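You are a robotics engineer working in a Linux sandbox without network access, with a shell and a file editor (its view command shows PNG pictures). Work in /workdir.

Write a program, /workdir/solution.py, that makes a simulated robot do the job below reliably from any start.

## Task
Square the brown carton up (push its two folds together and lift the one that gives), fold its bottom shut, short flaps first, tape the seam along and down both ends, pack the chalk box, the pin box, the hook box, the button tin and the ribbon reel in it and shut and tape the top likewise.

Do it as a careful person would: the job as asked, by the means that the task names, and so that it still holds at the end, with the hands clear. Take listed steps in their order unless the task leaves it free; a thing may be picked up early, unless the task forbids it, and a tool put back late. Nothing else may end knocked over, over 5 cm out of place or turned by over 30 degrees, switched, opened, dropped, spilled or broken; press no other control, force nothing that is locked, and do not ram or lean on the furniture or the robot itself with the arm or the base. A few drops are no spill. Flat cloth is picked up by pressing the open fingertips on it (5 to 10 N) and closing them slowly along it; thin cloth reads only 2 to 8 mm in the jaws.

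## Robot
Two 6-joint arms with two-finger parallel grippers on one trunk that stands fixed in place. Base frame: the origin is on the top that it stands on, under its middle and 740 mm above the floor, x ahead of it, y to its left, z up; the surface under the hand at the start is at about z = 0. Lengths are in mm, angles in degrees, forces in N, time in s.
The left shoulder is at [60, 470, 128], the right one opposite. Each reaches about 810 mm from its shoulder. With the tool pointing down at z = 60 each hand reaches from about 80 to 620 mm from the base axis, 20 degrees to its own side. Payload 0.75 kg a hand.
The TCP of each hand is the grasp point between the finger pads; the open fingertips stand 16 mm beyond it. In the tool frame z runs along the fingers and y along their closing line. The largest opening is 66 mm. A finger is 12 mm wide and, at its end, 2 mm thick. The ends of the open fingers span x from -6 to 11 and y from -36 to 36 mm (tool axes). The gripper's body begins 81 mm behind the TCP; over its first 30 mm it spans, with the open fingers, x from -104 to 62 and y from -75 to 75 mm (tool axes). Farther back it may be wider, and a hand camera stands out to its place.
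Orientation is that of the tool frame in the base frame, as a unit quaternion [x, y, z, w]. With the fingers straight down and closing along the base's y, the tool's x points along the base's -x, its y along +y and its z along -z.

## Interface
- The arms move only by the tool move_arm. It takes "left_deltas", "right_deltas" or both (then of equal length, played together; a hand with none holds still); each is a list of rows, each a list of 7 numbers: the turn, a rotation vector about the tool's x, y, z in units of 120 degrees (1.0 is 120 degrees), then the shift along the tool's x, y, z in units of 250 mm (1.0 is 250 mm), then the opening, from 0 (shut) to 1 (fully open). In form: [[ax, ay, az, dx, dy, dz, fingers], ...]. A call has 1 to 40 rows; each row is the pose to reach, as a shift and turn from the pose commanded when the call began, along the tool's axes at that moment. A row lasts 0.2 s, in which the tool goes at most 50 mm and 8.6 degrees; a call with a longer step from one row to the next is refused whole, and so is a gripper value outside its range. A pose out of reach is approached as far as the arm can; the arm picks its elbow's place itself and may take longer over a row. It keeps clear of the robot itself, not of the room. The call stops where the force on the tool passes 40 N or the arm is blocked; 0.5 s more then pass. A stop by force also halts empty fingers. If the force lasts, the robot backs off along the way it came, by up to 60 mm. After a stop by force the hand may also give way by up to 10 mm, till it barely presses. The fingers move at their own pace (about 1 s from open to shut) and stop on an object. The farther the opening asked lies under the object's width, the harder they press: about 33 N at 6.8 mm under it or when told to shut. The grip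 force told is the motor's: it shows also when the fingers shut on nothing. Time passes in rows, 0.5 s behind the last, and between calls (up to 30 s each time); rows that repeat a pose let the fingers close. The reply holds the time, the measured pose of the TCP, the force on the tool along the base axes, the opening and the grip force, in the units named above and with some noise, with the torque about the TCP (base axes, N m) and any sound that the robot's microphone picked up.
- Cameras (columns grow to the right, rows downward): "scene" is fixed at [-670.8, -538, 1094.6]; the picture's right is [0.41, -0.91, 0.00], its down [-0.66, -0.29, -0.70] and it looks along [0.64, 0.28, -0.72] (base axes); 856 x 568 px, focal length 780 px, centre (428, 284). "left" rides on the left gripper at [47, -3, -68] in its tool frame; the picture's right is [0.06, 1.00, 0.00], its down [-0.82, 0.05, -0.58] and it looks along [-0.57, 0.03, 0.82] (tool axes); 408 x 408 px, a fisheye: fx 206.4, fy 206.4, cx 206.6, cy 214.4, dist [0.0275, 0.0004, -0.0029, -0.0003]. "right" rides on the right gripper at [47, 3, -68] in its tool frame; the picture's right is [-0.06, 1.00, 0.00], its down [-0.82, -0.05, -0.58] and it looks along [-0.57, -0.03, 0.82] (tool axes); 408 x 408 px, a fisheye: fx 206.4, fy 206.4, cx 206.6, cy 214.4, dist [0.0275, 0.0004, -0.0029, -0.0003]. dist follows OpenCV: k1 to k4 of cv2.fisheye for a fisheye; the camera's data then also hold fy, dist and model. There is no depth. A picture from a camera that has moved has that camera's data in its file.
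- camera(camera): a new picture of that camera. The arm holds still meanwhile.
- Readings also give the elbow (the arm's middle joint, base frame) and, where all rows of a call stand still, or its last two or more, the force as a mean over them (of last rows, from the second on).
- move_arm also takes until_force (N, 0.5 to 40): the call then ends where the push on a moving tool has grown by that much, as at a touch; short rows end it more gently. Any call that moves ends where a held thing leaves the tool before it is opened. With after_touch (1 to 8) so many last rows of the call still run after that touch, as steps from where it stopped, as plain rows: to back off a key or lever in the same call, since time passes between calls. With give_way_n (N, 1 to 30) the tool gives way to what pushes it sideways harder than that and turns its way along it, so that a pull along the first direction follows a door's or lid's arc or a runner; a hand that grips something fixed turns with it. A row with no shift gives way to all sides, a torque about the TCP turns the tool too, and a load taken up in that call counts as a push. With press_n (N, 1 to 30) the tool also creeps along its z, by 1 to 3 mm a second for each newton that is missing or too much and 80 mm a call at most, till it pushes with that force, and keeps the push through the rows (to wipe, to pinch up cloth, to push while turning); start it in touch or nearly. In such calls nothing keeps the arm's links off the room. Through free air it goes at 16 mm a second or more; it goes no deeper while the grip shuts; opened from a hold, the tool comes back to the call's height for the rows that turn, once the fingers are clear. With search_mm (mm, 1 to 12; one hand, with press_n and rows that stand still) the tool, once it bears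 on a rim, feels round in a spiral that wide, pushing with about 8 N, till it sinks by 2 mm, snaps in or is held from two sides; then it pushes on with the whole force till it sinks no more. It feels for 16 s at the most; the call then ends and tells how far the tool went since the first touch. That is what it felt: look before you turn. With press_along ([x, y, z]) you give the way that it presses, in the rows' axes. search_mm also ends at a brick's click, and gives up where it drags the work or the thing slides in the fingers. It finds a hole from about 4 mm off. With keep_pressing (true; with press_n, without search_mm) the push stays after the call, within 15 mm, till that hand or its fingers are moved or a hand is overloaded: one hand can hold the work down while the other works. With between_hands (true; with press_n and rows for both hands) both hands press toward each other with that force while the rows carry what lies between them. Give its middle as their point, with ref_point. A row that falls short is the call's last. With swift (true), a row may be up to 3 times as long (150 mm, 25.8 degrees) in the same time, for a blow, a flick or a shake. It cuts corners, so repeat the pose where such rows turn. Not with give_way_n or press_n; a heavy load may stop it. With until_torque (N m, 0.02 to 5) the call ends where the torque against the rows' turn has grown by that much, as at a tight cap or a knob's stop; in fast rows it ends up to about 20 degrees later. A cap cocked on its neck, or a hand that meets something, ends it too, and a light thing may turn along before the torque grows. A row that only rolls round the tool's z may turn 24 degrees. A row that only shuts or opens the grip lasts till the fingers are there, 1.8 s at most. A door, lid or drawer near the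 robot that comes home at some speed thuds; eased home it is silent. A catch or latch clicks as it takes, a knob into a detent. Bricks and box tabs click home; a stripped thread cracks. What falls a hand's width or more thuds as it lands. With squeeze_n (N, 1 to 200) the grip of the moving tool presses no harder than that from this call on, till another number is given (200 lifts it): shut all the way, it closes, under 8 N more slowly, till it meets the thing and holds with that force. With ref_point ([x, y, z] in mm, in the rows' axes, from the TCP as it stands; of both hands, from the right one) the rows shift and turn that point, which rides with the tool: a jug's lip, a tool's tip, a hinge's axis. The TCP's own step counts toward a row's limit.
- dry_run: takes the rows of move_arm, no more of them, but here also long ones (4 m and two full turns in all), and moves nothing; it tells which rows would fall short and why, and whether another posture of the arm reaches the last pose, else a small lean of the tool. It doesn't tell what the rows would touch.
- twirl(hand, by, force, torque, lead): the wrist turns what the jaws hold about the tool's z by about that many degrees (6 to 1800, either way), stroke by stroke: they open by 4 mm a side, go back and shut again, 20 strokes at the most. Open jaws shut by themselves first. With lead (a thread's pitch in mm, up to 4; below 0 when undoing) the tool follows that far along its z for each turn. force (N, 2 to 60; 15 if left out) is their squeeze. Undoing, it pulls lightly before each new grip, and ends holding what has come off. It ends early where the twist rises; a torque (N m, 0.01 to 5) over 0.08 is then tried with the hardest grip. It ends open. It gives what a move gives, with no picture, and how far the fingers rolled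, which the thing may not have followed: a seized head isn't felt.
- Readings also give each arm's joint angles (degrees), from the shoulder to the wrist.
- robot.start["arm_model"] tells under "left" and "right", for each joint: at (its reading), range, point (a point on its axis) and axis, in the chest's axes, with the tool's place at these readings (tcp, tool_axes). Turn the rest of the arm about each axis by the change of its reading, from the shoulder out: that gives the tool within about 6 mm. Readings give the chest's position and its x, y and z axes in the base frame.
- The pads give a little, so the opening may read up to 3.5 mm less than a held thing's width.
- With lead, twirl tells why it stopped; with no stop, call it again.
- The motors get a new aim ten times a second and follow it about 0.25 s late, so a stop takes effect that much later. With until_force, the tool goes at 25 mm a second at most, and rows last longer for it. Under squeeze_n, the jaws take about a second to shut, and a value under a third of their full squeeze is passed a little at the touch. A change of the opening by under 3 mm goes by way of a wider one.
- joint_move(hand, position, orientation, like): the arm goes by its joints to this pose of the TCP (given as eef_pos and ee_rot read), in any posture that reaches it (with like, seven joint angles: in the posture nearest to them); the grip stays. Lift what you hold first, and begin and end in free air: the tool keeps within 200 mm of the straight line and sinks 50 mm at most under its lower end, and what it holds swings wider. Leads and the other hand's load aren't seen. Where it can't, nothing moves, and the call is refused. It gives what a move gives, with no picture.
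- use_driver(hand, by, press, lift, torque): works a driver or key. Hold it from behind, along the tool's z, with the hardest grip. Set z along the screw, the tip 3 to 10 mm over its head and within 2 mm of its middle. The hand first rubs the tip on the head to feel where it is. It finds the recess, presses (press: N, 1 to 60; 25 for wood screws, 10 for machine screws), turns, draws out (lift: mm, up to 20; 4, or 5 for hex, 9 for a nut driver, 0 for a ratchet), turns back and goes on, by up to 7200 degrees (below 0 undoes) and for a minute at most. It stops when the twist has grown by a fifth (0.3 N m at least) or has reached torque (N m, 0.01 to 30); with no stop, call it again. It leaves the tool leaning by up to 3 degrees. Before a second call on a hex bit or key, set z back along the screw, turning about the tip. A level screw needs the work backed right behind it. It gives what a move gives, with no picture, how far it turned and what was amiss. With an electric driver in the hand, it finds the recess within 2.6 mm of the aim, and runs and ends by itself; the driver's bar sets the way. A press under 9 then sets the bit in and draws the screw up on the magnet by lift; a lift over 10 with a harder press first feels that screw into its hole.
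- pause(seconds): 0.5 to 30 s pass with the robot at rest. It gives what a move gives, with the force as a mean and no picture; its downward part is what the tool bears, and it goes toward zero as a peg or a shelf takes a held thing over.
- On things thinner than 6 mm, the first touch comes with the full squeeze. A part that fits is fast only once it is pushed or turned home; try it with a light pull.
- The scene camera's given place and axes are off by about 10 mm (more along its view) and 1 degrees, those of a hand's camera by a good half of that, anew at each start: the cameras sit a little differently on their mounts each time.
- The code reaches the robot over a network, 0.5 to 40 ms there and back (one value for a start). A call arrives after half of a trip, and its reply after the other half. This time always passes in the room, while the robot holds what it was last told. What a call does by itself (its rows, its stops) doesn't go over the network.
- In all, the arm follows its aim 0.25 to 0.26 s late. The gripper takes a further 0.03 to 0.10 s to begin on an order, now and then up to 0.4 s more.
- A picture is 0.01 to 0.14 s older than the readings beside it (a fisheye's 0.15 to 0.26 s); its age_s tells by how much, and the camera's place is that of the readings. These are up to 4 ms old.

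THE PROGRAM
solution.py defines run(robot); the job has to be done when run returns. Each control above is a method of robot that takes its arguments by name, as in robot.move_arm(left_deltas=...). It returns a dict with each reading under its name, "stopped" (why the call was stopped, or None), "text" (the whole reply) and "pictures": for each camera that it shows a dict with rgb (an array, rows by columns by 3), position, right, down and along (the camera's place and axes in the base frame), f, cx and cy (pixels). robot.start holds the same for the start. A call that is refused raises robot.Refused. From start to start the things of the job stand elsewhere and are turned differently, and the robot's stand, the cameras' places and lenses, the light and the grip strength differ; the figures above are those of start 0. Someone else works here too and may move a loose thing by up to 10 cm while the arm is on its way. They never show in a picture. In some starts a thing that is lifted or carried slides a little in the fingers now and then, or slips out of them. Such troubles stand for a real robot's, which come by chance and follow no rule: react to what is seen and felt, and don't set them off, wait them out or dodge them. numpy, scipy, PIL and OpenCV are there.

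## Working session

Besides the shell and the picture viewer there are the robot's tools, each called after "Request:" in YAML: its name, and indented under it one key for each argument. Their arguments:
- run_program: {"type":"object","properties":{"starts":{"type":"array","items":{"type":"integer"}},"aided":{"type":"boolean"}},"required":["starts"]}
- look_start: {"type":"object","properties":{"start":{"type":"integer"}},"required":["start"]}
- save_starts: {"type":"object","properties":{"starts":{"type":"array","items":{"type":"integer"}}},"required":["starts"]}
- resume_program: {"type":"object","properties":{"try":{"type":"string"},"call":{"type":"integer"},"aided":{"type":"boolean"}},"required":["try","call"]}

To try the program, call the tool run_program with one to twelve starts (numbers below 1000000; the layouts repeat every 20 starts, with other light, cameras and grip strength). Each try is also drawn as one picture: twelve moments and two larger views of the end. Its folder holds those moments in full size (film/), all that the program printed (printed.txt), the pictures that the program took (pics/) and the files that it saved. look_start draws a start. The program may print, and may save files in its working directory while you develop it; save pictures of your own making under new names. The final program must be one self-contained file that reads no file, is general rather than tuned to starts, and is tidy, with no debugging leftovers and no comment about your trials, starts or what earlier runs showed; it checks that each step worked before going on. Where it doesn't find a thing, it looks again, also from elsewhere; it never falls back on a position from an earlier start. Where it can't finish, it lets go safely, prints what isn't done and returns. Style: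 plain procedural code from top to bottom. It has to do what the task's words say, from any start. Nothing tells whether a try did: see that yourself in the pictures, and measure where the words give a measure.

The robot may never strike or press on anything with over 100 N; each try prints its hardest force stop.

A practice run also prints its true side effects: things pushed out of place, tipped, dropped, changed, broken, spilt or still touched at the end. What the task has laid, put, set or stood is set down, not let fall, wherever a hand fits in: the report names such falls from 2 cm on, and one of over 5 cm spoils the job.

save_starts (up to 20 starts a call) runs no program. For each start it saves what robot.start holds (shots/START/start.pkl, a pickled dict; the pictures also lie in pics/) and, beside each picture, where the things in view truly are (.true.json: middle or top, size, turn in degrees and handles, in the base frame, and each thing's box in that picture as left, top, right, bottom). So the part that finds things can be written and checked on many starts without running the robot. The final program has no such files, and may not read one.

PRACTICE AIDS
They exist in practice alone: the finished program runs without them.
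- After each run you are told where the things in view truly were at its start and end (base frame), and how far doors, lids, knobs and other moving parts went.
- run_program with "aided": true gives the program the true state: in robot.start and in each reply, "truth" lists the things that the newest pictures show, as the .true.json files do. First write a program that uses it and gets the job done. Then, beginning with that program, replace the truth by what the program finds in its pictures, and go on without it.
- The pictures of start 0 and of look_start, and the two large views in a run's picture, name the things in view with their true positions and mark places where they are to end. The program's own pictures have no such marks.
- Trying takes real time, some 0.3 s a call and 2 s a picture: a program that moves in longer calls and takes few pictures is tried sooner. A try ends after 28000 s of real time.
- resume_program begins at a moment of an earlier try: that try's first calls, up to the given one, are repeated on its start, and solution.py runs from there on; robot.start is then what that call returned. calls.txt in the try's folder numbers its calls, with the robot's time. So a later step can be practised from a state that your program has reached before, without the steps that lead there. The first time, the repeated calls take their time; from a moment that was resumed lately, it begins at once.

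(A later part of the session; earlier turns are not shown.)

```bash
cd /workdir && wc -l src/*.py dev/w.py && cat src/p1.py
```

```text
  329 src/p1.py
  469 src/p2.py
  659 src/p3.py
  149 dev/w.py
 1606 total
"""Squares the brown carton up, tapes its bottom, packs the five trimmings and tapes its top.

Lengths are in mm, angles in degrees, forces in N. A Pose is a point and a rotation matrix in the base frame.
For the carton, a runs along the seam (away from the robot) and b across it (to the left).
"""
from collections import namedtuple
from itertools import combinations
from types import SimpleNamespace

import cv2
import numpy as np
from scipy.spatial.transform import Rotation

X, Y, Z = np.eye(3)
LEFT, RIGHT = 'left', 'right'
Pose = namedtuple('Pose', 'p R')
rig = SimpleNamespace()  # the robot, its last reading, its errors, and what each hand was last told


class Trouble(Exception):
    """A step did not work."""


# ---------------------------------------------------------------- geometry

def sin(angle):
    return np.sin(np.radians(angle))


def cos(angle):
    return np.cos(np.radians(angle))


def tan(angle):
    return np.tan(np.radians(angle))


def unit(vector):
    return np.asarray(vector, float) / np.linalg.norm(vector)


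def level(vector):
    return np.array([vector[0], vector[1], 0.])


def heading(vector):
    return np.degrees(np.arctan2(vector[1], vector[0]))


def wrapped(angle, period=360):
    return (angle + period / 2) % period - period / 2


def turn_by(vector):
    return cv2.Rodrigues(np.radians(vector))[0]


def turn(axis, angle):
    return turn_by(unit(axis) * angle)


def turn_vector(R):
    return np.degrees(Rotation.from_matrix(R).as_rotvec())


def placed(x, y, yaw):
    return Pose(np.array([x, y, 0.]), turn(Z, yaw))


def yaw_of(pose):
    return heading(pose.R[:, 0])


def alike(pose, other):
    """A pose turned by half turns so that it lies as the other does."""
    return placed(*pose.p[:2], yaw_of(other) + wrapped(yaw_of(pose) - yaw_of(other), 180))


def local(pose, x=0., y=0., z=0.):
    return pose.p + pose.R @ [x, y, z]


def shifted(pose, shift):
    return Pose(pose.p + shift, pose.R)


def chained(first, *others):
    """Each pose taken in the frame of the one before."""
    for pose in others:
        first = Pose(local(first, *pose.p), first.R @ pose.R)
    return first


def inverse(pose):
    return Pose(-pose.R.T @ pose.p, pose.R.T)


def between(start, end, share):
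    return Pose(start.p + (end.p - start.p) * share, start.R @ turn_by(turn_vector(start.R.T @ end.R) * share))


def apart(one, other):
    """Distance and angle between two poses."""
    return np.linalg.norm(one.p - other.p), np.linalg.norm(turn_vector(one.R.T @ other.R))


def pointing(fingers, camera_side):
    """Tool orientation with the fingers along one direction and the camera towards another."""
    z = unit(fingers)
    x = unit(camera_side - z * (camera_side @ z))
    return np.column_stack([x, np.cross(z, x), z])


def slanted(toward, angle, camera_side):
    """Fingers down, but slanted by an angle towards a level direction."""
    return pointing(unit(toward) * sin(angle) - Z * cos(angle), camera_side)


def tips_at(point, R):
    return Pose(point - R[:, 2] * 16, R)


DOWN = pointing(-Z, -X)

# ---------------------------------------------------------------- the arms

SHOULDER = {LEFT: np.array([60., 470., 128.]), RIGHT: np.array([60., -470., 128.])}
MIRROR = {LEFT: -1, RIGHT: 1}
UPPER_ARM, FOREARM, HAND_LENGTH = np.array([60., 0., 300.]), 300., 199.7
JOINT_MIN = np.array([-175., -104., 2., -175., -105., -175.])
JOINT_MAX = np.array([175., 70., 178., 175., 126., 175.])
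HAND_CORNERS = np.array([(-104, y, -81) for y in (-21, 21)] + [(62, y, -53) for y in (-15, 15)]
                        + [(x, y, z) for x in (-18, 18) for y in (-75, 75) for z in (-81, -111)], float)
FULL_OPENING = 66.
PAST_SHOULDER = Pose(np.array([335., -470., 390.]), slanted(X, 12, -X))  # clear of the leaflet, and the held gun of the arm


def joints_for(hand, pose):
    """The six joint angles for a tool pose; those of a stretched arm if it is too far."""
    wrist = pose.p - pose.R[:, 2] * HAND_LENGTH - SHOULDER[hand]
    upper = np.linalg.norm(UPPER_ARM)
    span = min(np.linalg.norm(wrist), upper + FOREARM - 0.01)
    azimuth, polar = heading(wrist), np.degrees(np.arccos(unit(wrist)[2]))
    at_shoulder = np.degrees(np.arccos((upper ** 2 + span ** 2 - FOREARM ** 2) / (2 * upper * span)))
    at_wrist = np.degrees(np.arccos((FOREARM ** 2 + span ** 2 - upper ** 2) / (2 * FOREARM * span)))
    lift = polar - at_shoulder - np.degrees(np.arctan2(UPPER_ARM[0], UPPER_ARM[2]))
    M = (turn(Z, azimuth) @ turn(Y, polar + at_wrist)).T @ pose.R
    side = MIRROR[hand]
    return np.array([side * azimuth, lift, polar + at_wrist - lift, side * heading(M[:, 2]),
                     np.degrees(np.arccos(np.clip(M[2, 2], -1, 1))), side * heading([-M[2, 0], M[2, 1]])])


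def pose_for(hand, q):
    side = MIRROR[hand]
    upper = turn(Z, side * q[0]) @ turn(Y, q[1])
    fore = upper @ turn(Y, q[2])
    R = fore @ turn(Z, side * q[3]) @ turn(Y, q[4]) @ turn(Z, side * q[5])
    return Pose(SHOULDER[hand] + upper @ UPPER_ARM + fore[:, 2] * FOREARM + R[:, 2] * HAND_LENGTH, R)


def joint_room(hand, pose):
    """Degrees left to the nearest joint limit, to a stretched arm, or till the left upper arm leans back to the wall."""
    q = joints_for(hand, pose)
    return min((q - JOINT_MIN).min(), (JOINT_MAX - q).min(), q[2] - 25, q[1] + 18 if hand == LEFT else np.inf)


def base_room(hand, pose):
    """How much nearer to the arm's own base the hand may come."""
    return np.linalg.norm((pose.p + HAND_CORNERS @ pose.R.T - SHOULDER[hand])[:, :2], axis=1).min() - 112


def bent(hand, pose, offsets):
    """Where the tool gets to from a pose if the joints turn on by these angles."""
    q = joints_for(hand, pose)
    old, new = pose_for(hand, q), pose_for(hand, q + offsets)
    return Pose(pose.p + new.p - old.p, new.R)


def pose_of(hand):
    """Where the tool truly is: its reading, corrected for the joints' errors."""
    read = Pose(np.array(rig.reading[hand + '_eef_pos'], float), Rotation.from_quat(rig.reading[hand + '_ee_rot']).as_matrix())
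    return bent(hand, read, rig.error[hand][:6])


def tips_of(hand):
    return local(pose_of(hand), z=16)


def force_on(hand):
    return np.array(rig.reading[hand + '_contact_force'], float)


def width_of(hand):
    return rig.reading[hand + '_width']


def camera_pose(shot):
    axes = np.column_stack([shot['right'], shot['down'], shot['along']])
    return Pose(np.array(shot['position'], float), Rotation.from_matrix(axes).as_matrix())


def connect(robot):
    rig.robot, rig.reading = robot, robot.start
    rig.error = {hand: np.zeros(12) for hand in SHOULDER}  # of the six joints, then of the camera's turn and place
    rig.aim = {hand: pose_of(hand) for hand in SHOULDER}
    rig.opening = {hand: FULL_OPENING for hand in SHOULDER}
    rig.mount = {}
    for hand, tool in rig.aim.items():
        camera = camera_pose(robot.start['pictures'][hand])
        rig.mount[hand] = Pose(tool.R.T @ (camera.p - tool.p), tool.R.T @ camera.R)


def rows_for(hand, path):
    (p0, R0), *told = [bent(hand, pose, -rig.error[hand][:6]) for pose in [rig.aim[hand]] + path]
    opening = min(1., rig.opening[hand] / FULL_OPENING)
    return [[*map(float, turn_vector(R0.T @ R) / 120), *map(float, R0.T @ (p - p0) / 250), float(opening)] for p, R in told]


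def play(paths, hold=0, may_stop=False, **options):
    """Sends one pose a row to each hand. Tells whether it ran to its end; an unforeseen stop is Trouble."""
    count = max(len(path) for path in paths.values()) + hold
    paths = {hand: (path + path[-1:] * count)[:count] for hand, path in paths.items()}
    while all(paths.values()):
        lead_in = in_steps({hand: [rig.aim[hand], path[0]] for hand, path in paths.items()}, 45, 8)
        rows = {}
        for hand in paths:
            path = lead_in[hand] + paths[hand][1:]
            rows[hand + '_deltas'] = rows_for(hand, path[:40])
            rig.aim[hand], paths[hand] = path[:40][-1], path[40:]
        rig.reading = rig.robot.move_arm(**rows, **options)
        stopped = rig.reading['stopped']
        for hand in paths:
            if stopped or hand + ' hand out of reach' in rig.reading['text']:
                rig.aim[hand] = pose_of(hand)
        if stopped and (may_stop or 'until_force' in options):
            return False
        if stopped:
            raise Trouble('the arm was stopped: ' + stopped)
    return True


def in_steps(ways, mm, deg):
    """Divides the hands' ways, each a list of poses, into common steps of at most mm and deg."""
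    paths = {hand: [] for hand in ways}
    for leg in range(min(len(way) for way in ways.values()) - 1):
        lengths = np.array([apart(way[leg], way[leg + 1]) for way in ways.values()])
        count = max(1, int(np.ceil((lengths / [mm, deg]).max())))
        for hand, way in ways.items():
            paths[hand] += [between(way[leg], way[leg + 1], (row + 1) / count) for row in range(count)]
    return paths


def move(left=None, right=None, mm=30., deg=7., **options):
    """Straight lines through a pose or a list of poses for each hand."""
    ways = {hand: [rig.aim[hand]] + (goal if isinstance(goal, list) else [goal])
            for hand, goal in ((LEFT, left), (RIGHT, right)) if goal is not None}
    return play(in_steps(ways, mm, deg), **options)


def joint_path(hand, start, goal):
    first, last = joints_for(hand, start), joints_for(hand, goal)
    if last[2] < 13:
        raise Trouble('a place is out of reach')
    fine = [start] + [pose_for(hand, q) for q in np.linspace(first, last, 21)[1:]]
    count = int(np.ceil(20 * (np.array([apart(*pair) for pair in zip(fine, fine[1:])]) / [40, 7.5]).max())) + 1
    return [pose_for(hand, q) for q in np.linspace(first, last, count + 1)[1:]]


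def swing(left=None, right=None, **options):
    """Goes by the joints, so that the wrist never meets its limit. The right hand passes its shoulder high up."""
    paths = {}
    if left is not None:
        paths[LEFT] = joint_path(LEFT, rig.aim[LEFT], left)
    if right is not None:
        stops = [rig.aim[RIGHT], right]
        if (stops[0].p[1] - PAST_SHOULDER.p[1]) * (right.p[1] - PAST_SHOULDER.p[1]) < -2500:
            stops.insert(1, PAST_SHOULDER)
        paths[RIGHT] = [pose for leg in zip(stops, stops[1:]) for pose in joint_path(RIGHT, *leg)]
    return play(paths, **options)


def nudge(hand, shift, **options):
    return move(**{hand: shifted(rig.aim[hand], shift)}, **options)


def settle(*hands):
    """Takes up what the soft joints lag behind their aim."""
    goals = {hand: rig.aim[hand] for hand in hands}
    rig.aim.update({hand: pose_of(hand) for hand in hands})
    move(**goals, hold=1)


def follow(left=None, right=None, mm=12., deg=7., most=22.):
    """Like move, but step by step, aiming beyond each pose by as much as a load holds the soft arm back."""
    ways = {hand: [rig.aim[hand]] + way for hand, way in ((LEFT, left), (RIGHT, right)) if way}
    lead = {hand: np.zeros(3) for hand in ways}
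    for poses in zip(*in_steps(ways, mm, deg).values()):
        move(**{hand: shifted(pose, lead[hand]) for hand, pose in zip(ways, poses)}, mm=10)
        for hand, pose in zip(ways, poses):
            lead[hand] += 0.6 * (pose.p - pose_of(hand).p)
            lead[hand] *= most / max(most, np.linalg.norm(lead[hand]))


def touch(hand, direction, distance):
    """Feels along a direction; tells whether it met something."""
    goal = shifted(rig.aim[hand], unit(direction) * distance)
    met = not move(**{hand: goal}, mm=5, until_force=4)
    rig.aim[hand] = Pose(rig.aim[hand].p, goal.R)
    return met


def press_down(hand, force):
    """Lowers a hand that is at most a little above something till it bears on it; tells whether it does."""
    for _ in range(8):
        missing = force - force_on(hand)[2]
        if missing < 1:
            return True
        nudge(hand, -Z * np.clip(missing * 0.6, 3, 7), mm=7)
    return False


def set_jaws(hand, opening, **options):
    rig.opening[hand] = opening
    play({hand: [rig.aim[hand]]}, hold=5, **options)


def wait(seconds):
    rig.reading = rig.robot.pause(seconds=seconds)
```

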